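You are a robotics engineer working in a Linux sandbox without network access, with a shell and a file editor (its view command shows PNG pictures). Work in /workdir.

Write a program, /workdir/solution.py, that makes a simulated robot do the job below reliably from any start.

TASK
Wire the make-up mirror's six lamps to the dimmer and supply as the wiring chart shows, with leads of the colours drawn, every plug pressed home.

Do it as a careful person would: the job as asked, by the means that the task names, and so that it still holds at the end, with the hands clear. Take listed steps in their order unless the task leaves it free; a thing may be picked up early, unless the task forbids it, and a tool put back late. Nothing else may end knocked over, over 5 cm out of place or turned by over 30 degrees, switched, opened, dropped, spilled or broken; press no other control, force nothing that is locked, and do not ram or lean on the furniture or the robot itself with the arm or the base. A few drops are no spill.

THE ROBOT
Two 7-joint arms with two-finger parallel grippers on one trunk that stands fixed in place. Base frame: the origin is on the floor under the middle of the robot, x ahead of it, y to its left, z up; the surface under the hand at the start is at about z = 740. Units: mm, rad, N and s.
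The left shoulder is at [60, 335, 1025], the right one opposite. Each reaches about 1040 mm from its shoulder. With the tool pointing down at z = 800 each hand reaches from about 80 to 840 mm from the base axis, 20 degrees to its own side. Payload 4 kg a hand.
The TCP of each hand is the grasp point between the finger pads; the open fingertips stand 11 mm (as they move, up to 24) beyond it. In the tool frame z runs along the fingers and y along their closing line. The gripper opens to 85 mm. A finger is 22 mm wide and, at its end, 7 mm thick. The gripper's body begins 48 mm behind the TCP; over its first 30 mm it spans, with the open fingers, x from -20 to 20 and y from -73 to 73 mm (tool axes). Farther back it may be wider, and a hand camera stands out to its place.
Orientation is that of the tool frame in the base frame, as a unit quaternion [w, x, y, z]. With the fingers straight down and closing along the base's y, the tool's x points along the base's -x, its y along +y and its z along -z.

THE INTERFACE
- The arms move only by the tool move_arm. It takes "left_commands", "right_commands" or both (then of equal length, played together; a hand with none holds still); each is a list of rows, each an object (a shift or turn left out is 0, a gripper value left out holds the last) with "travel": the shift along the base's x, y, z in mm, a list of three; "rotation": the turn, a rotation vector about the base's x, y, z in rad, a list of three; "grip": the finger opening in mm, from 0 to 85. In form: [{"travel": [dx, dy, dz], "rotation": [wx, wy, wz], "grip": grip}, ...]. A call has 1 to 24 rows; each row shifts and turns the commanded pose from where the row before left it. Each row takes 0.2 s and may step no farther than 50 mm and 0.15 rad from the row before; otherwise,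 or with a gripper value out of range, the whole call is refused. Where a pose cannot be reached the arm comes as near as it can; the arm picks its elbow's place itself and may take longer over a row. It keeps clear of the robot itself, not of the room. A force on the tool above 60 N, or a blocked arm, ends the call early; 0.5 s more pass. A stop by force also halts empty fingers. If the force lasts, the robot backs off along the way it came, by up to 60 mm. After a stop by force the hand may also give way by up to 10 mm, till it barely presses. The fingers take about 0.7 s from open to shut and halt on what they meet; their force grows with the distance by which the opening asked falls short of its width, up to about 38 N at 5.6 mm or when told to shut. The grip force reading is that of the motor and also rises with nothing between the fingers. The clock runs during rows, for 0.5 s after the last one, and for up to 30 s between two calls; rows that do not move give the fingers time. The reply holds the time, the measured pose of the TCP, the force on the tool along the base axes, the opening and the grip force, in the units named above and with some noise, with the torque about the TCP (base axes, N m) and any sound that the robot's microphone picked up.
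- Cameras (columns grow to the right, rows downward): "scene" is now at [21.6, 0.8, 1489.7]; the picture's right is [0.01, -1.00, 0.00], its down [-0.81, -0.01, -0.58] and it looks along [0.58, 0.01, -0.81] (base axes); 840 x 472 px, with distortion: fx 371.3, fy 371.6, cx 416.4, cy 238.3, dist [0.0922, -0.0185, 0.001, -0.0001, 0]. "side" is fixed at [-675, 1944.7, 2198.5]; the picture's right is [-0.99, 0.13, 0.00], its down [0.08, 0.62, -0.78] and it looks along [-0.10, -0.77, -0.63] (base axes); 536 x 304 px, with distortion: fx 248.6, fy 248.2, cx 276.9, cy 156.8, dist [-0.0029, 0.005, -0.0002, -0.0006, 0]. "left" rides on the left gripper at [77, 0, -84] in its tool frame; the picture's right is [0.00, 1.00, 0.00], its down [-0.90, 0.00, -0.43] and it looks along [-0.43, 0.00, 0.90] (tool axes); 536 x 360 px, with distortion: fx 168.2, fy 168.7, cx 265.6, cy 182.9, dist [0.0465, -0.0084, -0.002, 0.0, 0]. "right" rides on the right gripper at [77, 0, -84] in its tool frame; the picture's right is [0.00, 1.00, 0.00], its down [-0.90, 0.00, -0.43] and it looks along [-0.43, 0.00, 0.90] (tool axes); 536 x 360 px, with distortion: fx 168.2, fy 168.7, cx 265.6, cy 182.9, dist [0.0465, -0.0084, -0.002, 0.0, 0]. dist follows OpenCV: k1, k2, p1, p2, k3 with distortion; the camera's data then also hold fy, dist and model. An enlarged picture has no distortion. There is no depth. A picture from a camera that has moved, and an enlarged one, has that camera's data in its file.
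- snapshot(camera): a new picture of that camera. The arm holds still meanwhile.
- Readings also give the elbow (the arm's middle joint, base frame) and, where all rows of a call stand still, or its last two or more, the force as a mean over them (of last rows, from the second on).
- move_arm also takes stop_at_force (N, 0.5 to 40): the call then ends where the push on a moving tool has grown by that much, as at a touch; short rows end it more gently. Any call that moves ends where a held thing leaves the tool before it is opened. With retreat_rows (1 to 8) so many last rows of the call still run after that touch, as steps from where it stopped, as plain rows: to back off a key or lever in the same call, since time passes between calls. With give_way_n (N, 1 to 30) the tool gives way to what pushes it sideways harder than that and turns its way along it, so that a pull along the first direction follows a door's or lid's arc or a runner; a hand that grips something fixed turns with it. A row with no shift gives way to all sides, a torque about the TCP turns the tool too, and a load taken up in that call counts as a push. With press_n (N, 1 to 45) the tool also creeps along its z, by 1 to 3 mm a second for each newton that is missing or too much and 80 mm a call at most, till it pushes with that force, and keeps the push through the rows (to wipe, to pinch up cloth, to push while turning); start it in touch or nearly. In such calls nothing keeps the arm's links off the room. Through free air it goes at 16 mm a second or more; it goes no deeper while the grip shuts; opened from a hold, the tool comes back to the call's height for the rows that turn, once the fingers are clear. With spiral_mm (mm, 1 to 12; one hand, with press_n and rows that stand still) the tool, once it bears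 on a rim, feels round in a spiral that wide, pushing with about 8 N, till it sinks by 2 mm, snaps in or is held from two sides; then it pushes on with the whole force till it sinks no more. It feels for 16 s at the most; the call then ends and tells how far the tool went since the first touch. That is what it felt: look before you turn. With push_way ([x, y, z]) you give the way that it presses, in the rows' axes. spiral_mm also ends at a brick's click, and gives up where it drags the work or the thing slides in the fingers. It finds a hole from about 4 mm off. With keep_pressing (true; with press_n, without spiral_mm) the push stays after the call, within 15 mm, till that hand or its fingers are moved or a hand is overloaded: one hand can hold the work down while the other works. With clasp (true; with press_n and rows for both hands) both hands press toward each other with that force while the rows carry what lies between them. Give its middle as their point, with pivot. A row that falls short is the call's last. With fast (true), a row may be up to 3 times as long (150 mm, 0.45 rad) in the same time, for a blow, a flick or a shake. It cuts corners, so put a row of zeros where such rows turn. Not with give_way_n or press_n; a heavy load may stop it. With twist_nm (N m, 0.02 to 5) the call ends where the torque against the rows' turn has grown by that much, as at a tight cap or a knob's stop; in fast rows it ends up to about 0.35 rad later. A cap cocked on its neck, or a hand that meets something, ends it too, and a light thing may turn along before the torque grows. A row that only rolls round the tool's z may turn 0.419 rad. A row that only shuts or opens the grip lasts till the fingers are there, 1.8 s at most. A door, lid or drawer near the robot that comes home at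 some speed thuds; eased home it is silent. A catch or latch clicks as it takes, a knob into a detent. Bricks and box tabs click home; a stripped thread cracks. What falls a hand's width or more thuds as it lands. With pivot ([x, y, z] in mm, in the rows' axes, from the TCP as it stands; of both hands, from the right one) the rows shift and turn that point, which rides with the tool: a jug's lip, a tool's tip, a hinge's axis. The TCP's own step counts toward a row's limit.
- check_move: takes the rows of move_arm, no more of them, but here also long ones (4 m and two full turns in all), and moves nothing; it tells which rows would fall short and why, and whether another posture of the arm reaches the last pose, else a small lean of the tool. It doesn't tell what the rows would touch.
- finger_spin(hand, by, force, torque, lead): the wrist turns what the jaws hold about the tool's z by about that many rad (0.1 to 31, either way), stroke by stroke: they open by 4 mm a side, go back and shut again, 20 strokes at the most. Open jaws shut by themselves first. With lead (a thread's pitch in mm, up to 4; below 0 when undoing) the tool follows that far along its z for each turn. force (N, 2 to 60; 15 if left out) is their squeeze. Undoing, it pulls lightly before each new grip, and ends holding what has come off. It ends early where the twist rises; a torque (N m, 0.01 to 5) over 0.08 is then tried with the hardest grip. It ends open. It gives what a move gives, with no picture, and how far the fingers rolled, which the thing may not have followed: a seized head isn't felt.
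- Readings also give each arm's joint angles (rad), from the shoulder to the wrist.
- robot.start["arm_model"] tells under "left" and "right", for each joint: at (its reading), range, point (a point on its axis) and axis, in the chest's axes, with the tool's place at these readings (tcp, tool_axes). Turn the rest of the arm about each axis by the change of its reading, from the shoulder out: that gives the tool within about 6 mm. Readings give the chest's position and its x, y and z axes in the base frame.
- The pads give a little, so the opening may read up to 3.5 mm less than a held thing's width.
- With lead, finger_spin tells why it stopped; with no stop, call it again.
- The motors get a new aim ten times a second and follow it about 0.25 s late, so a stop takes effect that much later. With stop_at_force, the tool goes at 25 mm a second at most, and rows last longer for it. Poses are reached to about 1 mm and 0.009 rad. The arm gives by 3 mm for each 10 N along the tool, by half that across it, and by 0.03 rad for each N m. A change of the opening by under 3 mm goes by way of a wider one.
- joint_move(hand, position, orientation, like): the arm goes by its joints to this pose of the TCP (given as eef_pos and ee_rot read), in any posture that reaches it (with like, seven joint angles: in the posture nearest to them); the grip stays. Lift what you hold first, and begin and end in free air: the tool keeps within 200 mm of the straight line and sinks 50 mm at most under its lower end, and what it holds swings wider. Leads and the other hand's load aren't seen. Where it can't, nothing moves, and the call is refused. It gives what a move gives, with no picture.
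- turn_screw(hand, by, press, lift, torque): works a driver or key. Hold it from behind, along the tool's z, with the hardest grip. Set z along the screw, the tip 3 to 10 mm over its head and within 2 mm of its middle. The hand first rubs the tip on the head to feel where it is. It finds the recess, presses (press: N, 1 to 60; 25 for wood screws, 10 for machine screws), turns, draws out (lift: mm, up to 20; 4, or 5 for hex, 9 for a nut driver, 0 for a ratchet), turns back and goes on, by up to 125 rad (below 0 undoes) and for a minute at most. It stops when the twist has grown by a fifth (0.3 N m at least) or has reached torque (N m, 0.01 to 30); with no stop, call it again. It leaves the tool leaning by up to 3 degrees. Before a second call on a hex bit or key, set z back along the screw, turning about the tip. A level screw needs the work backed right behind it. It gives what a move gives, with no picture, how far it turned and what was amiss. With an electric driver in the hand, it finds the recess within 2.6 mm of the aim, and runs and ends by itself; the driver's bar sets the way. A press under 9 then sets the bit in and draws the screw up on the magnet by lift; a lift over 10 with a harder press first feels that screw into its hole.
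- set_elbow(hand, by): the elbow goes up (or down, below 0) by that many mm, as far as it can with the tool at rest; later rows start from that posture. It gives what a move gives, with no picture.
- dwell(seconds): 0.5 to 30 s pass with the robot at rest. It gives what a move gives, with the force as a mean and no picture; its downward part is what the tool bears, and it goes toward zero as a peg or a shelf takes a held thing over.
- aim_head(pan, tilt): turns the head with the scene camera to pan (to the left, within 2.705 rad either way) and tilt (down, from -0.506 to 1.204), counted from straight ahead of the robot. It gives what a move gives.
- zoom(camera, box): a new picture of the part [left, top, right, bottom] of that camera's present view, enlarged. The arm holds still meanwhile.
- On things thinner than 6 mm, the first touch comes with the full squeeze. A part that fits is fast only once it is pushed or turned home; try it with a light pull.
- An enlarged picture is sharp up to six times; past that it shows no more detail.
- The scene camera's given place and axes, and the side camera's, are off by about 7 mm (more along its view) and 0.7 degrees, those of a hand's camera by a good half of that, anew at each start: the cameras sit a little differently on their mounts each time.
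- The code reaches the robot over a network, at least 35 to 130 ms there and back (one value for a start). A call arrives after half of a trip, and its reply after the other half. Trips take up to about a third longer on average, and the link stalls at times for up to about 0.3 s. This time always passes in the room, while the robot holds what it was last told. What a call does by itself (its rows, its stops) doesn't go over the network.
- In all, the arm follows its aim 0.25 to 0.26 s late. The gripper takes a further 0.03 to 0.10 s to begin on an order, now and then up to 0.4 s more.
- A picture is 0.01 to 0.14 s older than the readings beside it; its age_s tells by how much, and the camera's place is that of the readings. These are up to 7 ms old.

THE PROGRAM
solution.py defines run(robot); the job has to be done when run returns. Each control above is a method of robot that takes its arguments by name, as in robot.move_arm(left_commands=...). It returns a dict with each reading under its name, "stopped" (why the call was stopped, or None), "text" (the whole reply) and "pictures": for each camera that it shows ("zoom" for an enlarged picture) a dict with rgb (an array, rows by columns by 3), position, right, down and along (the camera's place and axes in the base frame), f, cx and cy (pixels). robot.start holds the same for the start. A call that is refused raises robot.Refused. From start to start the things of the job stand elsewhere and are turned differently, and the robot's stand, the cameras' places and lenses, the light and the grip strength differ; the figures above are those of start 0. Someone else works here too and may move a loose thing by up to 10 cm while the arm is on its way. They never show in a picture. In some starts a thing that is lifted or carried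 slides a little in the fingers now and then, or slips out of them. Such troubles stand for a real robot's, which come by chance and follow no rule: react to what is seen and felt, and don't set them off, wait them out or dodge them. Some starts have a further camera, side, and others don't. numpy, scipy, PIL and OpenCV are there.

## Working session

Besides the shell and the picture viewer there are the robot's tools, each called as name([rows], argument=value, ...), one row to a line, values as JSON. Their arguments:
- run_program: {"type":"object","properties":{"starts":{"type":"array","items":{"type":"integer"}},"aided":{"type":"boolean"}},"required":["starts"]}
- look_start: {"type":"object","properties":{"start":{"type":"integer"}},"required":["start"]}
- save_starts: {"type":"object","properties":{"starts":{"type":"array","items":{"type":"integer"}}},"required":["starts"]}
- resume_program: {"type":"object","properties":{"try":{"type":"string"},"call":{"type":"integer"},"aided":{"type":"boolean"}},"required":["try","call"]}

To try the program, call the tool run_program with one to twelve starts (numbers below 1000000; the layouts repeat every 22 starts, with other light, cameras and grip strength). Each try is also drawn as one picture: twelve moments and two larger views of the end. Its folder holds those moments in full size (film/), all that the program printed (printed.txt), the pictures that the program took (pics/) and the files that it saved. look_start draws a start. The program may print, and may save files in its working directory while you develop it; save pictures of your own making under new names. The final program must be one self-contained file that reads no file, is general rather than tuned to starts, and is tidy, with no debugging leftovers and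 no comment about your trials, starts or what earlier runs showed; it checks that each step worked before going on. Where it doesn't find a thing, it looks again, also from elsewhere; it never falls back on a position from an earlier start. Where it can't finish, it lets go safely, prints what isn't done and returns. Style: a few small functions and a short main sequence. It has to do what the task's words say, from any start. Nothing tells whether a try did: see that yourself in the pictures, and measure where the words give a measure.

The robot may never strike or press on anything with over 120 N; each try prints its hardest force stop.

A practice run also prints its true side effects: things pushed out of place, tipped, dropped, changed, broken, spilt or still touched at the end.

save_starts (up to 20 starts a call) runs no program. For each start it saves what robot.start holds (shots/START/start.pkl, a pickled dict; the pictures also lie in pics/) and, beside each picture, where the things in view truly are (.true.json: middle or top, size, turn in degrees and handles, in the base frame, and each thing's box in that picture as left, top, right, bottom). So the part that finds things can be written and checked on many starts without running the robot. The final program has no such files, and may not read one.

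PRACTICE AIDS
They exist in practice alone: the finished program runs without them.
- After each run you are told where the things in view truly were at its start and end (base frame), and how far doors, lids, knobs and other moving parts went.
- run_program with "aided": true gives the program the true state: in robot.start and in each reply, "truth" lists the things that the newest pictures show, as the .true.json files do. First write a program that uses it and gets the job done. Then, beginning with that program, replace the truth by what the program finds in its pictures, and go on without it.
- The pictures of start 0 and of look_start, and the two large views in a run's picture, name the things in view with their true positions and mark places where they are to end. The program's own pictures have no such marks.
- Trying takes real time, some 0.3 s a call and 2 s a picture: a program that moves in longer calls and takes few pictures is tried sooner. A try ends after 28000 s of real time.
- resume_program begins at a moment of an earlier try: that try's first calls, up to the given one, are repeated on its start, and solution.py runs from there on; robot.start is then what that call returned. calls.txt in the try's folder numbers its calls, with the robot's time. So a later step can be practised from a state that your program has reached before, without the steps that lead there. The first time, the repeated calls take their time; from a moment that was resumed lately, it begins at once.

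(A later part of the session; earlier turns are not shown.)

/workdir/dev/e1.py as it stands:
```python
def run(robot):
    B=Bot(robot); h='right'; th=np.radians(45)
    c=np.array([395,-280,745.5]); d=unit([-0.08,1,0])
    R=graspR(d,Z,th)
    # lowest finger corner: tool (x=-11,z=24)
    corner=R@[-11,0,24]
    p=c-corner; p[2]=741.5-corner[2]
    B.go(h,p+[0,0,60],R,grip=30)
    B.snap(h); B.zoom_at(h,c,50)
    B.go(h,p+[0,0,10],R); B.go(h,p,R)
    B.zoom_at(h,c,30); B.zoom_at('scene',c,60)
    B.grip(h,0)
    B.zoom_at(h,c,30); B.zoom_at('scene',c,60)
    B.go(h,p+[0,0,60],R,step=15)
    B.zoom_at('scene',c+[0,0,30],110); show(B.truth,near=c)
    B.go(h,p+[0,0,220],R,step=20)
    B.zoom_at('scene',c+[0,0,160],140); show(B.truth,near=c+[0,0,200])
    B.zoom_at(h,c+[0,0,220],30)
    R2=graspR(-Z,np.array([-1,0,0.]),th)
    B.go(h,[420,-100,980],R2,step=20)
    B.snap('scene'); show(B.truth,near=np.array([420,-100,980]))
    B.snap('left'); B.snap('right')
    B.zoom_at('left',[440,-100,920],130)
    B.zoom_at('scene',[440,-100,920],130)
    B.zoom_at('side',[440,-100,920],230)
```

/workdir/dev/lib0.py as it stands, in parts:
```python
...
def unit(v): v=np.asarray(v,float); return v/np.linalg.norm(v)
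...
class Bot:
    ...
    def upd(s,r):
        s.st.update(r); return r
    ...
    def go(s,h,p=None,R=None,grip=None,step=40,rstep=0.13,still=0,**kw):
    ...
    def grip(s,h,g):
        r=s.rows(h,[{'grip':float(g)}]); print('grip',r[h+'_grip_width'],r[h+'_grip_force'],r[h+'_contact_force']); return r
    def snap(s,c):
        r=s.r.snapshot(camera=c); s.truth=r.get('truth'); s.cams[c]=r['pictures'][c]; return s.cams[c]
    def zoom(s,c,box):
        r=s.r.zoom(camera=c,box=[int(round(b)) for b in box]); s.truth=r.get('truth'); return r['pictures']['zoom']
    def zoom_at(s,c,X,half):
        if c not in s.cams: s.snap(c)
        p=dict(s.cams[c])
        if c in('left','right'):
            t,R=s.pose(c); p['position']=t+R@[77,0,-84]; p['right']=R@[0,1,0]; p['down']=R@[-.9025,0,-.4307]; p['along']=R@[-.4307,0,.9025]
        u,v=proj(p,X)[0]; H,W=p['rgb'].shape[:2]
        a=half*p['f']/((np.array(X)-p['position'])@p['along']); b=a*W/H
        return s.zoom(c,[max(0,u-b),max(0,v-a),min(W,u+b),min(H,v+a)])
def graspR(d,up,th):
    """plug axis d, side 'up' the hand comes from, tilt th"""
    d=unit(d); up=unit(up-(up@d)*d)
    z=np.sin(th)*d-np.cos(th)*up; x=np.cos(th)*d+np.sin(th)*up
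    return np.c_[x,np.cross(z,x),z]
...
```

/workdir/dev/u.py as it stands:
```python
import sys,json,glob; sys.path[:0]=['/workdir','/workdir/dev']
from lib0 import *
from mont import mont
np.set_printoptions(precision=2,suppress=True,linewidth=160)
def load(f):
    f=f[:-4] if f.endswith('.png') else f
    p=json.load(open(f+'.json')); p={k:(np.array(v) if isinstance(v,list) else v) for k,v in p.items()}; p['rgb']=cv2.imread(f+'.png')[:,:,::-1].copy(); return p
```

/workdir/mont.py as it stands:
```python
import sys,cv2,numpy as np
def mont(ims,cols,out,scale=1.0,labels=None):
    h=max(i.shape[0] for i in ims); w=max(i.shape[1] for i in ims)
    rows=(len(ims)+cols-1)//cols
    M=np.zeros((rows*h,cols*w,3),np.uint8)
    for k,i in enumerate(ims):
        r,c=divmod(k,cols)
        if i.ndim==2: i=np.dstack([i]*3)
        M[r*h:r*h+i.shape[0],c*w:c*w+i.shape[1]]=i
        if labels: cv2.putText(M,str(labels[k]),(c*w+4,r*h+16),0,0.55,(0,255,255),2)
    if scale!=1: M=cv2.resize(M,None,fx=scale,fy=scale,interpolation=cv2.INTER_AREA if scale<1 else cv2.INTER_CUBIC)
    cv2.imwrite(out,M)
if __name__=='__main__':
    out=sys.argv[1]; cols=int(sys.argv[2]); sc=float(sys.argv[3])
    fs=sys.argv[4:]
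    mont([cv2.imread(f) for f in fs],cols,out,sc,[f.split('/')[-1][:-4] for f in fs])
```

View /workdir/v/a.png

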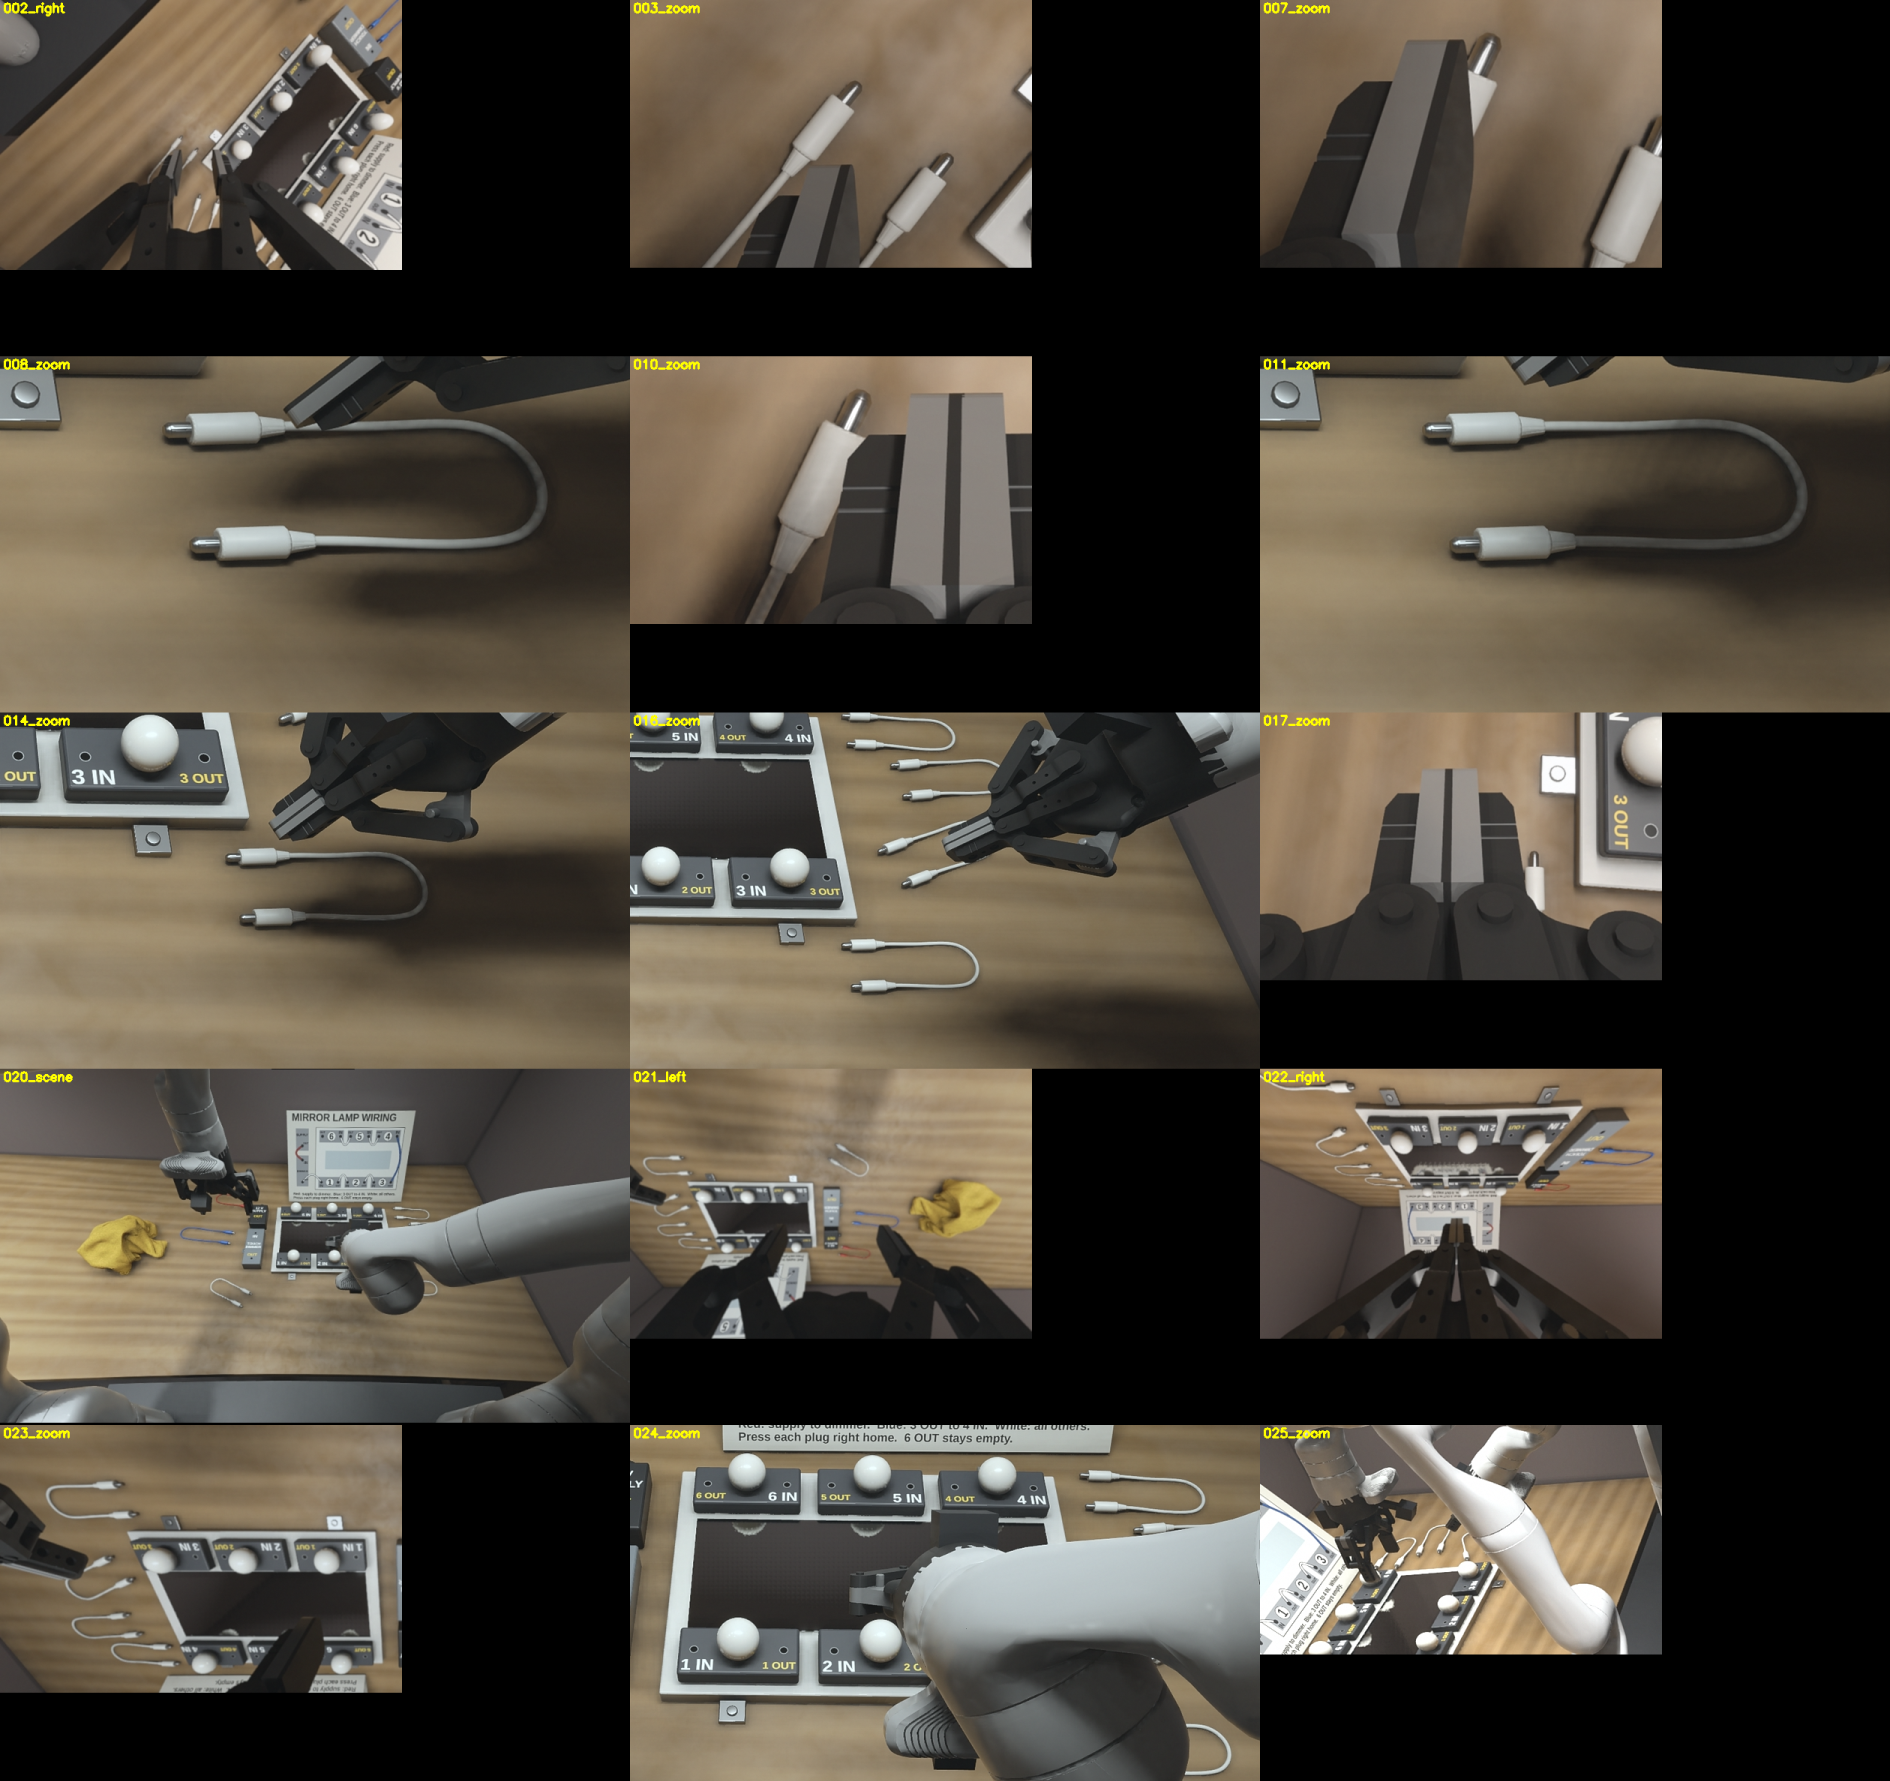

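```bash
cd /workdir; cat >> dev/lib0.py <<'E'
def fk(model,q,chest=np.array([0,0,1024.8])):
    R=np.eye(3); t=np.zeros(3); pts=[]; ax=[]
    for a,p,q0,qi in zip(model['axis'],model['point'],model['at'],q):
        p=np.array(p); pts.append(R@p+t); ax.append(R@unit(a))
        r=Rot.from_rotvec(unit(a)*(qi-q0)).as_matrix()
        t=R@(p-r@p)+t; R=R@r
    return np.array(pts)+chest,np.array(ax),R@model['tcp']+t+chest,R@np.array(model['tool_axes']).T
E
cd dev; python3 -c "
from u import *
m=pickle.load(open('/workdir/shots/0/start.pkl','rb'))['arm_model']
for q in ([-0.881, 0.808, -1.196, 1.794, 0.321, 1.119, 1.953],[-0.867, 0.829, -0.993, 1.922, 0.188, 0.878, 1.953],[0.33, 0.257, -0.812, 2.253, 1.372, 0.881, 1.005],[0]*7):
    a=fk(m['right'],q); print(a[0][[1,3,5,6]],a[2]); 
print(a)
print(fk(m['left'],[0]*7))
"; cd ..; sed -i "s/^    R=graspR(d,Z,th)/    r=B.upd(robot.set_elbow(hand=h,by=200)); print(r['text'])\n    R=graspR(d,Z,th)/" dev/e1.py; cat dev/lib0.py dev/e1.py > solution.py
```

```text
[[  55.87 -333.44 1024.8 ]
 [ 243.68 -567.46 1319.78]
 [ 480.22 -402.22 1195.  ]
 [ 449.45 -334.19 1045.06]] [ 423.44 -276.62  917.89]
[[  55.91 -333.5  1024.8 ]
 [ 252.08 -569.11 1312.97]
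 [ 459.8  -426.29 1125.14]
 [ 434.22 -342.7   982.26]] [ 412.59 -271.93  861.07]
[[  61.77 -335.08 1024.8 ]
 [ 159.36 -303.79 1432.87]
 [ 202.19  -97.33 1199.71]
 [ 319.78  -98.13 1080.43]] [419.56 -98.66 979.39]
[[  60.03 -335.38 1024.8 ]
 [  60.01 -335.46 1445.51]
 [  59.94 -328.93 1759.81]
 [  59.94 -328.74 1927.31]] [  59.89 -328.8  2069.31]
(array([[  60.  , -330.  ,  896.4 ],
       [  60.03, -335.38, 1024.8 ],
       [  59.98, -341.77, 1235.09],
       [  60.01, -335.46, 1445.51],
       [  59.96, -329.04, 1653.93],
       [  59.94, -328.93, 1759.81],
       [  59.94, -328.74, 1927.31]]), array([[ 0.,  0.,  1.],
       [-0.,  1.,  0.],
       [ 0.,  0., -1.],
       [ 0.,  1.,  0.],
       [ 0.,  0., -1.],
       [ 0.,  1.,  0.],
       [ 0.,  0., -1.]]), array([  59.89, -328.8 , 2069.31]), array([[-1., -0., -0.],
       [ 0., -1., -0.],
       [-0., -0.,  1.]]))
(array([[  60.  ,  330.  ,  896.4 ],
       [  60.02,  335.41, 1024.8 ],
       [  60.01,  341.75, 1235.23],
       [  60.  ,  335.37, 1445.6 ],
       [  60.04,  328.96, 1653.97],
       [  60.03,  328.85, 1759.92],
       [  59.98,  328.66, 1927.42]]), array([[ 0.,  0., -1.],
       [ 0.,  1.,  0.],
       [-0., -0.,  1.],
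       [ 0.,  1., -0.],
       [-0.,  0.,  1.],
       [ 0.,  1., -0.],
       [-0.,  0.,  1.]]), array([  59.91,  328.66, 2069.42]), array([[-1., -0., -0.],
       [ 0., -1.,  0.],
       [-0.,  0.,  1.]]))
```

run_program(starts=[0], aided=true)

```text
start 0: the program ran to its end; ended at 19 s after 23 calls; force stops 0; side effects: ml white1 a is still touched; picture: runs/005_start0/film.png
truly, at the start (base frame, mm): red link lead middle [781.0, 303.0, 743.0]; red barrel plug middle [744.0, 236.0, 745.0], turned -17.0 degrees; red barrel plug middle [787.0, 227.0, 745.0], turned 176.0 degrees; blue link lead middle [613.0, 367.0, 742.0]; blue barrel plug middle [578.0, 278.0, 745.0], turned -8.0 degrees; blue barrel plug middle [622.0, 272.0, 745.0], turned 171.0 degrees; white link lead middle [412.0, 252.0, 743.0]; white barrel plug middle [361.0, 203.0, 745.0], turned -33.0 degrees; white barrel plug middle [399.0, 182.0, 745.0], turned 157.0 degrees; white link lead middle [421.0, -347.0, 743.0]; white barrel plug middle [395.0, -280.0, 745.0], turned 7.0 degrees; white barrel plug middle [439.0, -278.0, 745.0], turned 178.0 degrees; white link lead middle [564.0, -404.0, 743.0]; white barrel plug middle [518.0, -350.0, 745.0], turned 27.0 degrees; white barrel plug middle [558.0, -333.0, 745.0], turned -162.0 degrees; white link lead middle [657.0, -440.0, 743.0]
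truly, at the end (base frame, mm): red link lead middle [781.0, 303.0, 743.0]; red barrel plug middle [744.0, 236.0, 745.0], turned -17.0 degrees; red barrel plug middle [787.0, 227.0, 745.0], turned 176.0 degrees; blue link lead middle [613.0, 367.0, 742.0]; blue barrel plug middle [578.0, 278.0, 745.0], turned -8.0 degrees; blue barrel plug middle [622.0, 272.0, 745.0], turned 171.0 degrees; white link lead middle [412.0, 252.0, 743.0]; white barrel plug middle [361.0, 203.0, 745.0], turned -33.0 degrees; white barrel plug middle [399.0, 182.0, 745.0], turned 157.0 degrees; white link lead middle [484.0, -110.0, 953.0]; white barrel plug middle [440.0, -98.0, 970.0], turned 177.0 degrees; white barrel plug middle [493.0, -91.0, 848.0], turned 41.0 degrees; white link lead middle [564.0, -404.0, 743.0]; white barrel plug middle [518.0, -350.0, 745.0], turned 27.0 degrees; white barrel plug middle [558.0, -333.0, 745.0], turned -162.0 degrees; white link lead middle [657.0, -440.0, 743.0]
3, -0.02]
left_grip_width: 84.7
left_grip_force: 0.1
left_joint angles: [-0.079, 0.278, -0.644, 1.52, 0.168, 1.401, 2.564]
left_elbow: [171.4, 344.7, 1431.1]
right_eef_pos: [462.0, -286.0, 1037.8]
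right_ee_rot: [0.0, 0.0, 1.0, 0.0]
right_contact_force: [0.1, 0.2, -0.5]
right_wrist_torque: [0.05, 0.02, 0.01]
right_grip_width: 85.3
right_grip_force: 0.1
right_joint angles: [-0.3, 0.29, -0.536, 1.588, 0.152, 1.306, 2.883]
right_elbow: [169.4, -370.6, 1428.5]
right hand out of reach, approached as far as the arm can: row 1
chest position: [-0.0, 0.2, 1024.8]
chest axes: [[1.0, 0.0, 0.0], [0.0, 1.0, 0.0], [0.0, 0.0, 1.0]]
head pan, tilt: [0.01, 0.946]
right go [ 395.7 -289.2  826.2] err [ 0.5  0.5 -0.2] [ 0.003  0.005 -0.006] F [0.1, 0.0, 0.2] q [-0.728, 0.778, -0.37, 2.028, -0.569, 0.866, 2.531] t 5.8
right go [ 395.7 -289.2  776.2] err [-0.6 -0.8  0.9] [ 0.002 -0.005  0.005] F [0.9, 0.8, 0.2] q [-0.721, 0.904, -0.354, 2.026, -0.581, 0.763, 2.623] t 7.1
right go [ 395.7 -289.2  766.2] err [-1.   0.4 -0.7] [-0.006 -0.004 -0.   ] F [0.5, -1.1, -0.3] q [-0.719, 0.929, -0.358, 2.033, -0.59, 0.724, 2.635] t 8.0
grip 10.6 38.3 [-0.6, 0.2, -0.6]
right go [ 395.7 -289.2  826.2] err [ 1.7 -0.2 -0.7] [-0.001  0.002  0.004] F [0.2, 0.1, -1.0] q [-0.721, 0.78, -0.367, 2.019, -0.564, 0.871, 2.532] t 11.5
    white link lead [418.0, -345.0, 772.0] None None [[397.0, -300.0, 805.0], [405.0, -377.0, 780.0], [429.0, -377.0, 759.0], [442.0, -297.0, 747.0]]
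    white barrel plug [396.0, -280.0, 806.0] -10.0 91 
    white barrel plug [443.0, -277.0, 746.0] 1.0 87 
    white barrel plug [518.0, -350.0, 745.0] 27.0 90 
    white barrel plug [558.0, -333.0, 745.0] -162.0 90 
right go [ 395.7 -289.2  986.2] err [-1.1 -1.6  1. ] [-0.001  0.002  0.004] F [0.5, -0.2, -0.2] q [-0.754, 0.424, -0.384, 1.892, -0.557, 1.295, 2.304] t 14.2
    white link lead [399.0, -350.0, 898.0] None None [[388.0, -368.0, 905.0], [396.0, -368.0, 876.0], [396.0, -302.0, 967.0], [396.0, -302.0, 967.0]]
    white barrel plug [394.0, -282.0, 967.0] -10.0 91 
    white barrel plug [420.0, -344.0, 789.0] -33.0 13 
right go [ 420. -100.  980.] err [ 0.1  2.2 -0.9] [ 0.001  0.004 -0.002] F [0.4, -0.1, -0.2] q [0.644, 0.195, -0.429, 2.265, 1.335, 0.763, 1.03] t 18.5
    white link lead [487.0, -109.0, 957.0] None None [[440.0, -98.0, 990.0], [440.0, -98.0, 990.0], [507.0, -121.0, 954.0], [499.0, -93.0, 873.0]]
    white barrel plug [440.0, -98.0, 970.0] 177.0 1 
    white barrel plug [498.0, -90.0, 853.0] 44.0 10
```

```bash
cd /workdir; cat > mont.py <<'E'
import sys,cv2,numpy as np
def mont(ims,cols,out,w=536,labels=None):
    ims=[cv2.resize(i,(w,int(i.shape[0]*w/i.shape[1])),interpolation=cv2.INTER_AREA if w<i.shape[1] else cv2.INTER_CUBIC) for i in ims]
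    h=max(i.shape[0] for i in ims)
    rows=(len(ims)+cols-1)//cols
    M=np.zeros((rows*h,cols*w,3),np.uint8)
    for k,i in enumerate(ims):
        r,c=divmod(k,cols)
        if i.ndim==2: i=np.dstack([i]*3)
        M[r*h:r*h+i.shape[0],c*w:c*w+i.shape[1]]=i
        if labels is not None: cv2.putText(M,str(labels[k]),(c*w+4,r*h+14),0,0.45,(0,255,255),1)
    cv2.imwrite(out,M)
if __name__=='__main__':
    out=sys.argv[1]; cols=int(sys.argv[2]); w=int(sys.argv[3])
    fs=sys.argv[4:]
    mont([cv2.imread(f) for f in fs],cols,out,w,[f.split('/')[-1][:-4] for f in fs])
E
D=$(ls -d runs/* | tail -1); cat $D/printed.txt | head -30; python3 mont.py v/a.png 4 440 $(ls $D/pics/*.png | tail -n +6)
```

```text
time: 2.6
left_eef_pos: [426.9, 171.1, 1069.0]
left_ee_rot: [0.0, -0.001, 1.0, 0.0]
left_contact_force: [0.0, -0.8, 0.2]
left_wrist_torque: [0.0, 0.03, -0.02]
left_grip_width: 84.7
left_grip_force: 0.1
left_joint angles: [-0.079, 0.278, -0.644, 1.52, 0.168, 1.401, 2.564]
left_elbow: [171.4, 344.7, 1431.1]
right_eef_pos: [462.0, -286.0, 1037.8]
right_ee_rot: [0.0, 0.0, 1.0, 0.0]
right_contact_force: [0.1, 0.2, -0.5]
right_wrist_torque: [0.05, 0.02, 0.01]
right_grip_width: 85.3
right_grip_force: 0.1
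right_joint angles: [-0.3, 0.29, -0.536, 1.588, 0.152, 1.306, 2.883]
right_elbow: [169.4, -370.6, 1428.5]
right hand out of reach, approached as far as the arm can: row 1
chest position: [-0.0, 0.2, 1024.8]
chest axes: [[1.0, 0.0, 0.0], [0.0, 1.0, 0.0], [0.0, 0.0, 1.0]]
head pan, tilt: [0.01, 0.946]
right go [ 395.7 -289.2  826.2] err [ 0.5  0.5 -0.2] [ 0.003  0.005 -0.006] F [0.1, 0.0, 0.2] q [-0.728, 0.778, -0.37, 2.028, -0.569, 0.866, 2.531] t 5.8
right go [ 395.7 -289.2  776.2] err [-0.6 -0.8  0.9] [ 0.002 -0.005  0.005] F [0.9, 0.8, 0.2] q [-0.721, 0.904, -0.354, 2.026, -0.581, 0.763, 2.623] t 7.1
right go [ 395.7 -289.2  766.2] err [-1.   0.4 -0.7] [-0.006 -0.004 -0.   ] F [0.5, -1.1, -0.3] q [-0.719, 0.929, -0.358, 2.033, -0.59, 0.724, 2.635] t 8.0
grip 10.6 38.3 [-0.6, 0.2, -0.6]
right go [ 395.7 -289.2  826.2] err [ 1.7 -0.2 -0.7] [-0.001  0.002  0.004] F [0.2, 0.1, -1.0] q [-0.721, 0.78, -0.367, 2.019, -0.564, 0.871, 2.532] t 11.5
    white link lead [418.0, -345.0, 772.0] None None [[397.0, -300.0, 805.0], [405.0, -377.0, 780.0], [429.0, -377.0, 759.0], [442.0, -297.0, 747.0]]
    white barrel plug [396.0, -280.0, 806.0] -10.0 91 
    white barrel plug [443.0, -277.0, 746.0] 1.0 87 
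    white barrel plug [518.0, -350.0, 745.0] 27.0 90 
```

View /workdir/v/a.png

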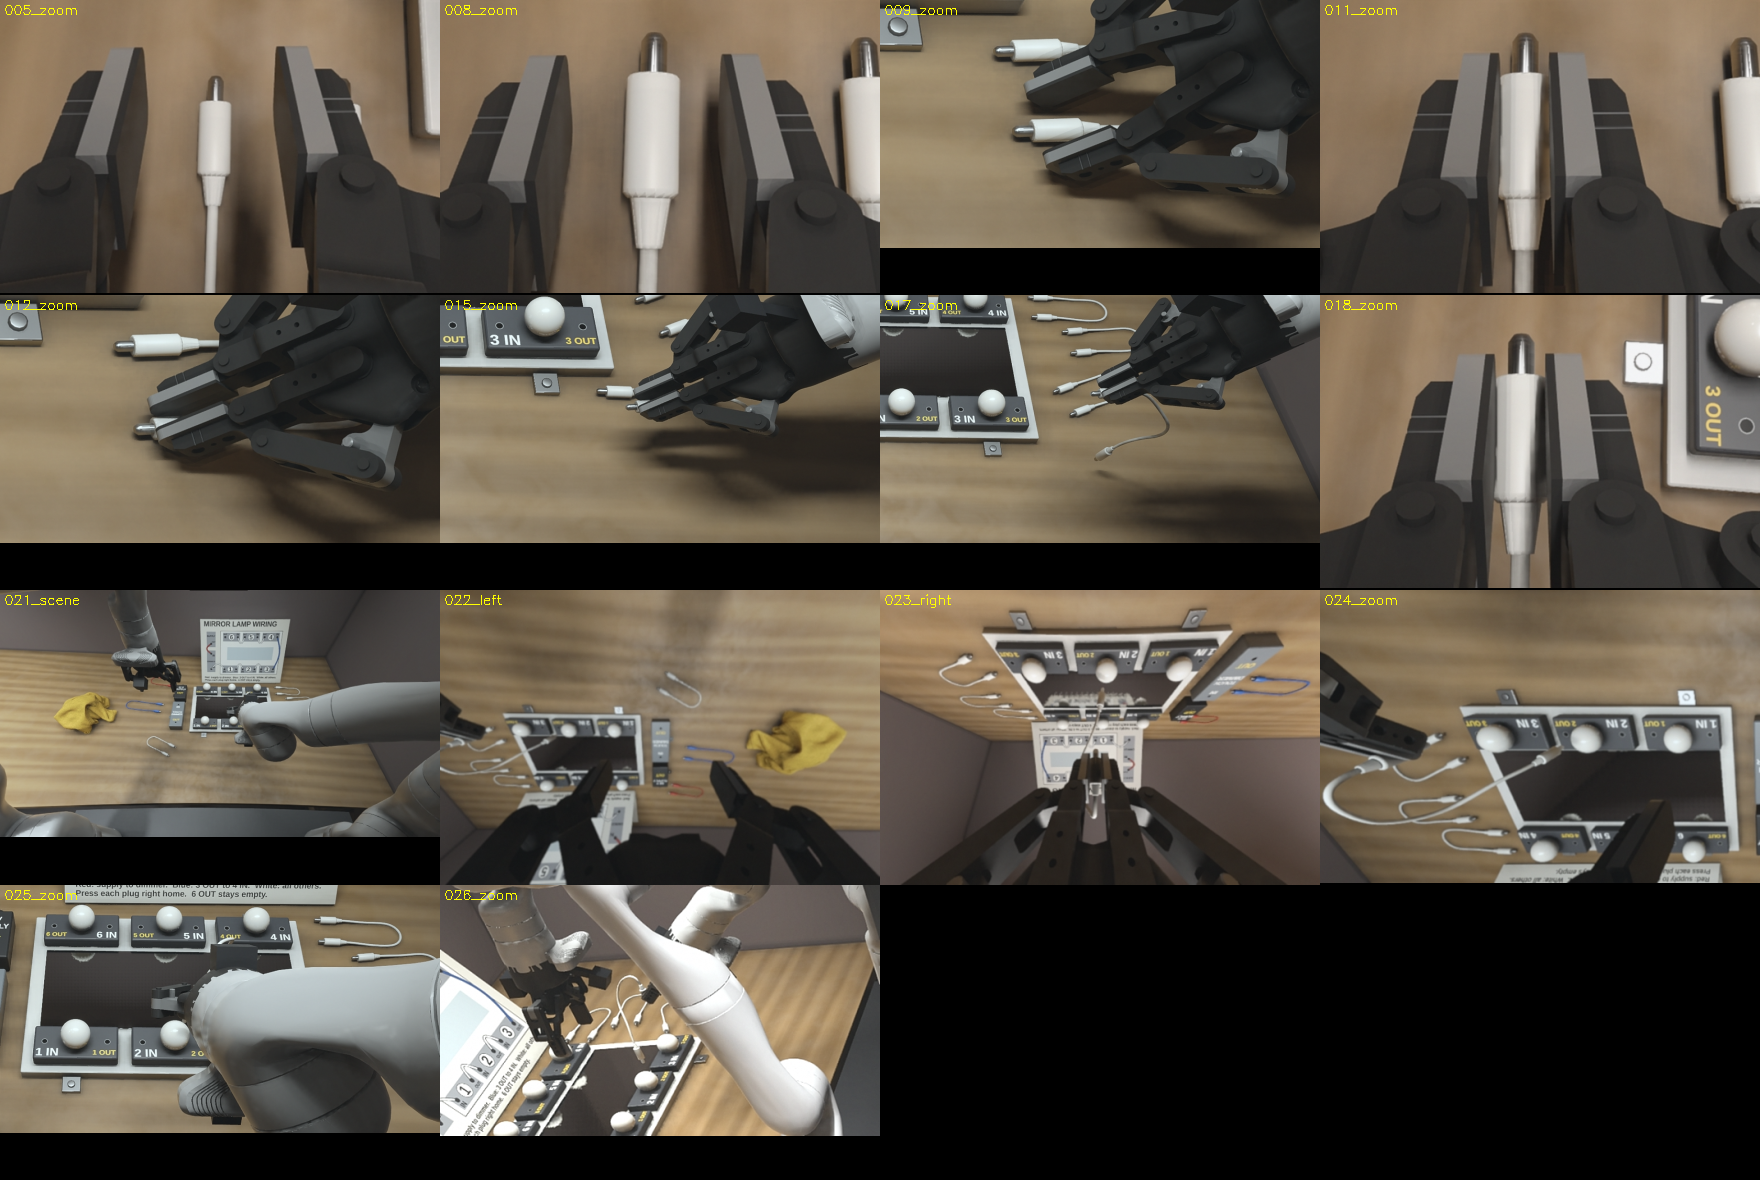

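```bash
cd /workdir; cat runs/005_start0/calls.txt | tr '\n' ';'; cat > dev/e2.py <<'E'
def hang(B):
    return [(t['centre'],t['tilt']) for t in B.st['truth'] if 'plug' in t['name'] and t['centre'][2]>760]
def run(robot):
    B=Bot(robot); h='right'; th=np.radians(45)
    R=graspR([0,1,0],Z,th)
    B.go(h,[380,0,1090],R,step=30)
    B.snap('scene')
    for i in range(14):
        r=B.upd(robot.dwell(seconds=0.5)); print(r['time'],hang(B))
    R=graspR([0,1,-1],Z,th)
    B.go(h,[380,0,1090],R,step=30)
    B.snap('scene')
    for i in range(8):
        r=B.upd(robot.dwell(seconds=0.5)); print(r['time'],hang(B))
    R=graspR([0,1,0.8],Z,th)
    B.go(h,[380,0,1090],R,step=30)
    B.snap('scene')
    for i in range(8):
        r=B.upd(robot.dwell(seconds=0.5)); print(r['time'],hang(B))
E
sed -i "s/^    R=graspR(\[0,1,0\],Z,th)/    B.go('left',[400,400,1050])\n&/" dev/e2.py; cat dev/lib0.py dev/e2.py > solution.py
```

```text
1 2.6 s set_elbow;2 5.8 s move_arm;3 6.0 s snapshot;4 6.1 s zoom;5 7.1 s move_arm;6 8.0 s move_arm;7 8.1 s zoom;8 8.3 s zoom;9 9.5 s move_arm;10 9.7 s zoom;11 9.8 s zoom;12 11.5 s move_arm;13 11.7 s zoom;14 14.2 s move_arm;15 14.3 s zoom;16 14.5 s zoom;17 18.5 s move_arm;18 18.6 s snapshot;19 18.7 s snapshot;20 18.9 s snapshot;21 19.0 s zoom;22 19.1 s zoom;23 19.3 s zoom;
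```

resume_program(try="005_start0", call=13, aided=true)

```text
start 0: the program ran to its end; ended at 57 s after 37 calls; force stops 0; side effects: ml white1 a is still touched; picture: runs/006_start0/film.png
truly, at the start (base frame, mm): red link lead middle [781.0, 303.0, 743.0]; red barrel plug middle [744.0, 236.0, 745.0], turned -17.0 degrees; red barrel plug middle [787.0, 227.0, 745.0], turned 176.0 degrees; blue link lead middle [613.0, 367.0, 742.0]; blue barrel plug middle [578.0, 278.0, 745.0], turned -8.0 degrees; blue barrel plug middle [622.0, 272.0, 745.0], turned 171.0 degrees; white link lead middle [412.0, 252.0, 743.0]; white barrel plug middle [361.0, 203.0, 745.0], turned -33.0 degrees; white barrel plug middle [399.0, 182.0, 745.0], turned 157.0 degrees; white link lead middle [421.0, -347.0, 743.0]; white barrel plug middle [395.0, -280.0, 745.0], turned 7.0 degrees; white barrel plug middle [439.0, -278.0, 745.0], turned 178.0 degrees; white link lead middle [564.0, -404.0, 743.0]; white barrel plug middle [518.0, -350.0, 745.0], turned 27.0 degrees; white barrel plug middle [558.0, -333.0, 745.0], turned -162.0 degrees; white link lead middle [657.0, -440.0, 743.0]
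truly, at the end (base frame, mm): red link lead middle [781.0, 303.0, 743.0]; red barrel plug middle [744.0, 236.0, 745.0], turned -17.0 degrees; red barrel plug middle [787.0, 227.0, 745.0], turned 176.0 degrees; blue link lead middle [613.0, 367.0, 742.0]; blue barrel plug middle [578.0, 278.0, 745.0], turned -8.0 degrees; blue barrel plug middle [622.0, 272.0, 745.0], turned 171.0 degrees; white link lead middle [412.0, 252.0, 743.0]; white barrel plug middle [361.0, 203.0, 745.0], turned -33.0 degrees; white barrel plug middle [399.0, 182.0, 745.0], turned 157.0 degrees; white link lead middle [373.0, -16.0, 977.0]; white barrel plug middle [379.0, 20.0, 1080.0], turned -86.0 degrees; white barrel plug middle [395.0, -12.0, 863.0], turned -66.0 degrees; white link lead middle [564.0, -404.0, 743.0]; white barrel plug middle [518.0, -350.0, 745.0], turned 27.0 degrees; white barrel plug middle [558.0, -333.0, 745.0], turned -162.0 degrees; white link lead middle [657.0, -440.0, 743.0]
050.] err [-0.9 -2.2  2. ] [-0.002 -0.004 -0.002] F [0.2, -0.3, 0.2] q [-1.155, 0.264, -1.187, 1.71, 0.25, 1.335, 3.063] t 14.0
right go [ 380.    0. 1090.] err [-0.8  0.2  0.5] [-0.006  0.     0.003] F [-0.2, 0.5, 1.3] q [-0.209, 0.173, -0.63, 1.859, -0.77, 0.956, 1.576] t 17.5
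18.8 [([379.0, 8.0, 1070.0], 90), ([399.0, -62.0, 893.0], 11)]
19.9 [([379.0, 8.0, 1070.0], 90), ([398.0, -61.0, 892.0], 11)]
21.0 [([379.0, 8.0, 1070.0], 90), ([398.0, -61.0, 892.0], 11)]
22.2 [([379.0, 8.0, 1070.0], 90), ([398.0, -61.0, 892.0], 11)]
23.3 [([379.0, 8.0, 1070.0], 90), ([398.0, -61.0, 892.0], 11)]
24.5 [([379.0, 8.0, 1070.0], 90), ([398.0, -61.0, 892.0], 11)]
25.6 [([379.0, 8.0, 1070.0], 90), ([398.0, -61.0, 892.0], 11)]
26.7 [([379.0, 8.0, 1070.0], 90), ([398.0, -61.0, 892.0], 11)]
27.9 [([379.0, 8.0, 1070.0], 90), ([398.0, -61.0, 892.0], 11)]
29.0 [([379.0, 8.0, 1070.0], 90), ([398.0, -61.0, 892.0], 11)]
30.1 [([379.0, 8.0, 1070.0], 90), ([398.0, -61.0, 892.0], 11)]
31.3 [([379.0, 8.0, 1070.0], 90), ([398.0, -61.0, 892.0], 11)]
32.4 [([379.0, 8.0, 1070.0], 90), ([398.0, -61.0, 892.0], 11)]
33.6 [([379.0, 8.0, 1070.0], 90), ([398.0, -61.0, 892.0], 11)]
right go [ 380.    0. 1090.] err [ 1.1 -1.   0.9] [ 0.001 -0.004 -0.003] F [-0.6, -0.2, 0.0] q [0.529, 0.384, -0.421, 1.269, 0.157, 1.515, 0.637] t 35.4
36.7 [([381.0, -9.0, 1071.0], 46), ([401.0, -72.0, 930.0], 10)]
37.8 [([381.0, -9.0, 1071.0], 46), ([401.0, -72.0, 930.0], 10)]
39.0 [([381.0, -9.0, 1071.0], 46), ([401.0, -72.0, 930.0], 10)]
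40.1 [([381.0, -9.0, 1071.0], 46), ([401.0, -72.0, 930.0], 10)]
41.2 [([381.0, -9.0, 1071.0], 46), ([401.0, -72.0, 930.0], 10)]
42.5 [([381.0, -9.0, 1071.0], 46), ([401.0, -72.0, 930.0], 10)]
43.6 [([381.0, -9.0, 1071.0], 46), ([401.0, -72.0, 930.0], 10)]
44.8 [([381.0, -9.0, 1071.0], 46), ([401.0, -72.0, 930.0], 10)]
right go [ 380.    0. 1090.] err [-0.9  0.5 -0.1] [0.004 0.001 0.005] F [-0.2, -0.5, -0.4] q [-0.592, 0.658, -0.929, 2.213, -1.468, 0.925, 2.656] t 47.8
49.1 [([379.0, 20.0, 1080.0], 129), ([395.0, -13.0, 863.0], 11)]
50.2 [([379.0, 20.0, 1080.0], 129), ([395.0, -12.0, 863.0], 11)]
51.4 [([379.0, 20.0, 1080.0], 129), ([395.0, -12.0, 863.0], 11)]
52.5 [([379.0, 20.0, 1080.0], 129), ([395.0, -12.0, 863.0], 11)]
53.6 [([379.0, 20.0, 1080.0], 129), ([395.0, -12.0, 863.0], 11)]
54.8 [([379.0, 20.0, 1080.0], 129), ([395.0, -12.0, 863.0], 11)]
55.9 [([379.0, 20.0, 1080.0], 129), ([395.0, -12.0, 863.0], 11)]
57.1 [([379.0, 20.0, 1080.0], 129), ([395.0, -12.0, 863.0], 11)]
```

```bash
cd /workdir; cat > dev/e3.py <<'E'
def look(yaw,tilt):
    # tool x heading yaw(deg), tool leaning so that z points toward -x_heading by tilt
    e=np.array([np.cos(np.radians(yaw)),np.sin(np.radians(yaw)),0])
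    return graspR(-Z,e,np.radians(90-tilt))
def run(robot):
    B=Bot(robot)
    B.upd(robot.set_elbow(hand='right',by=200))
    park={'left':([330,380,1050],look(-135,0)),'right':([330,-380,1050],look(135,0))}
    for h in park: B.go(h,*park[h],grip=85)
    B.snap('scene')
    for X in ([590,100,773],[590,-140,773]): B.zoom_at('scene',X,130)
    for h,s in (('right',-1),('left',1)):
        for p,yaw,tilt in (([520,-60+s*60,900],180,0),([680,-60+s*60,880],180,20),([500,-60+s*100,860],180,40),([590,-60+s*20,900],-s*90,0),([580,-60+s*130,880],-s*90,-35),([600,170,900],180,10),([620,-60,960],180,20)):
            B.go(h,p,look(yaw,tilt))
            B.zoom(h,[140,40,396,212])
        B.zoom(h,[160,150,376,295])
        B.grip(h,30); B.zoom(h,[211,165,321,239])
        B.grip(h,11); B.zoom(h,[211,165,321,239])
        B.go(h,*park[h])
E
cat dev/lib0.py dev/e3.py > solution.py
```

```text
(no output)
```

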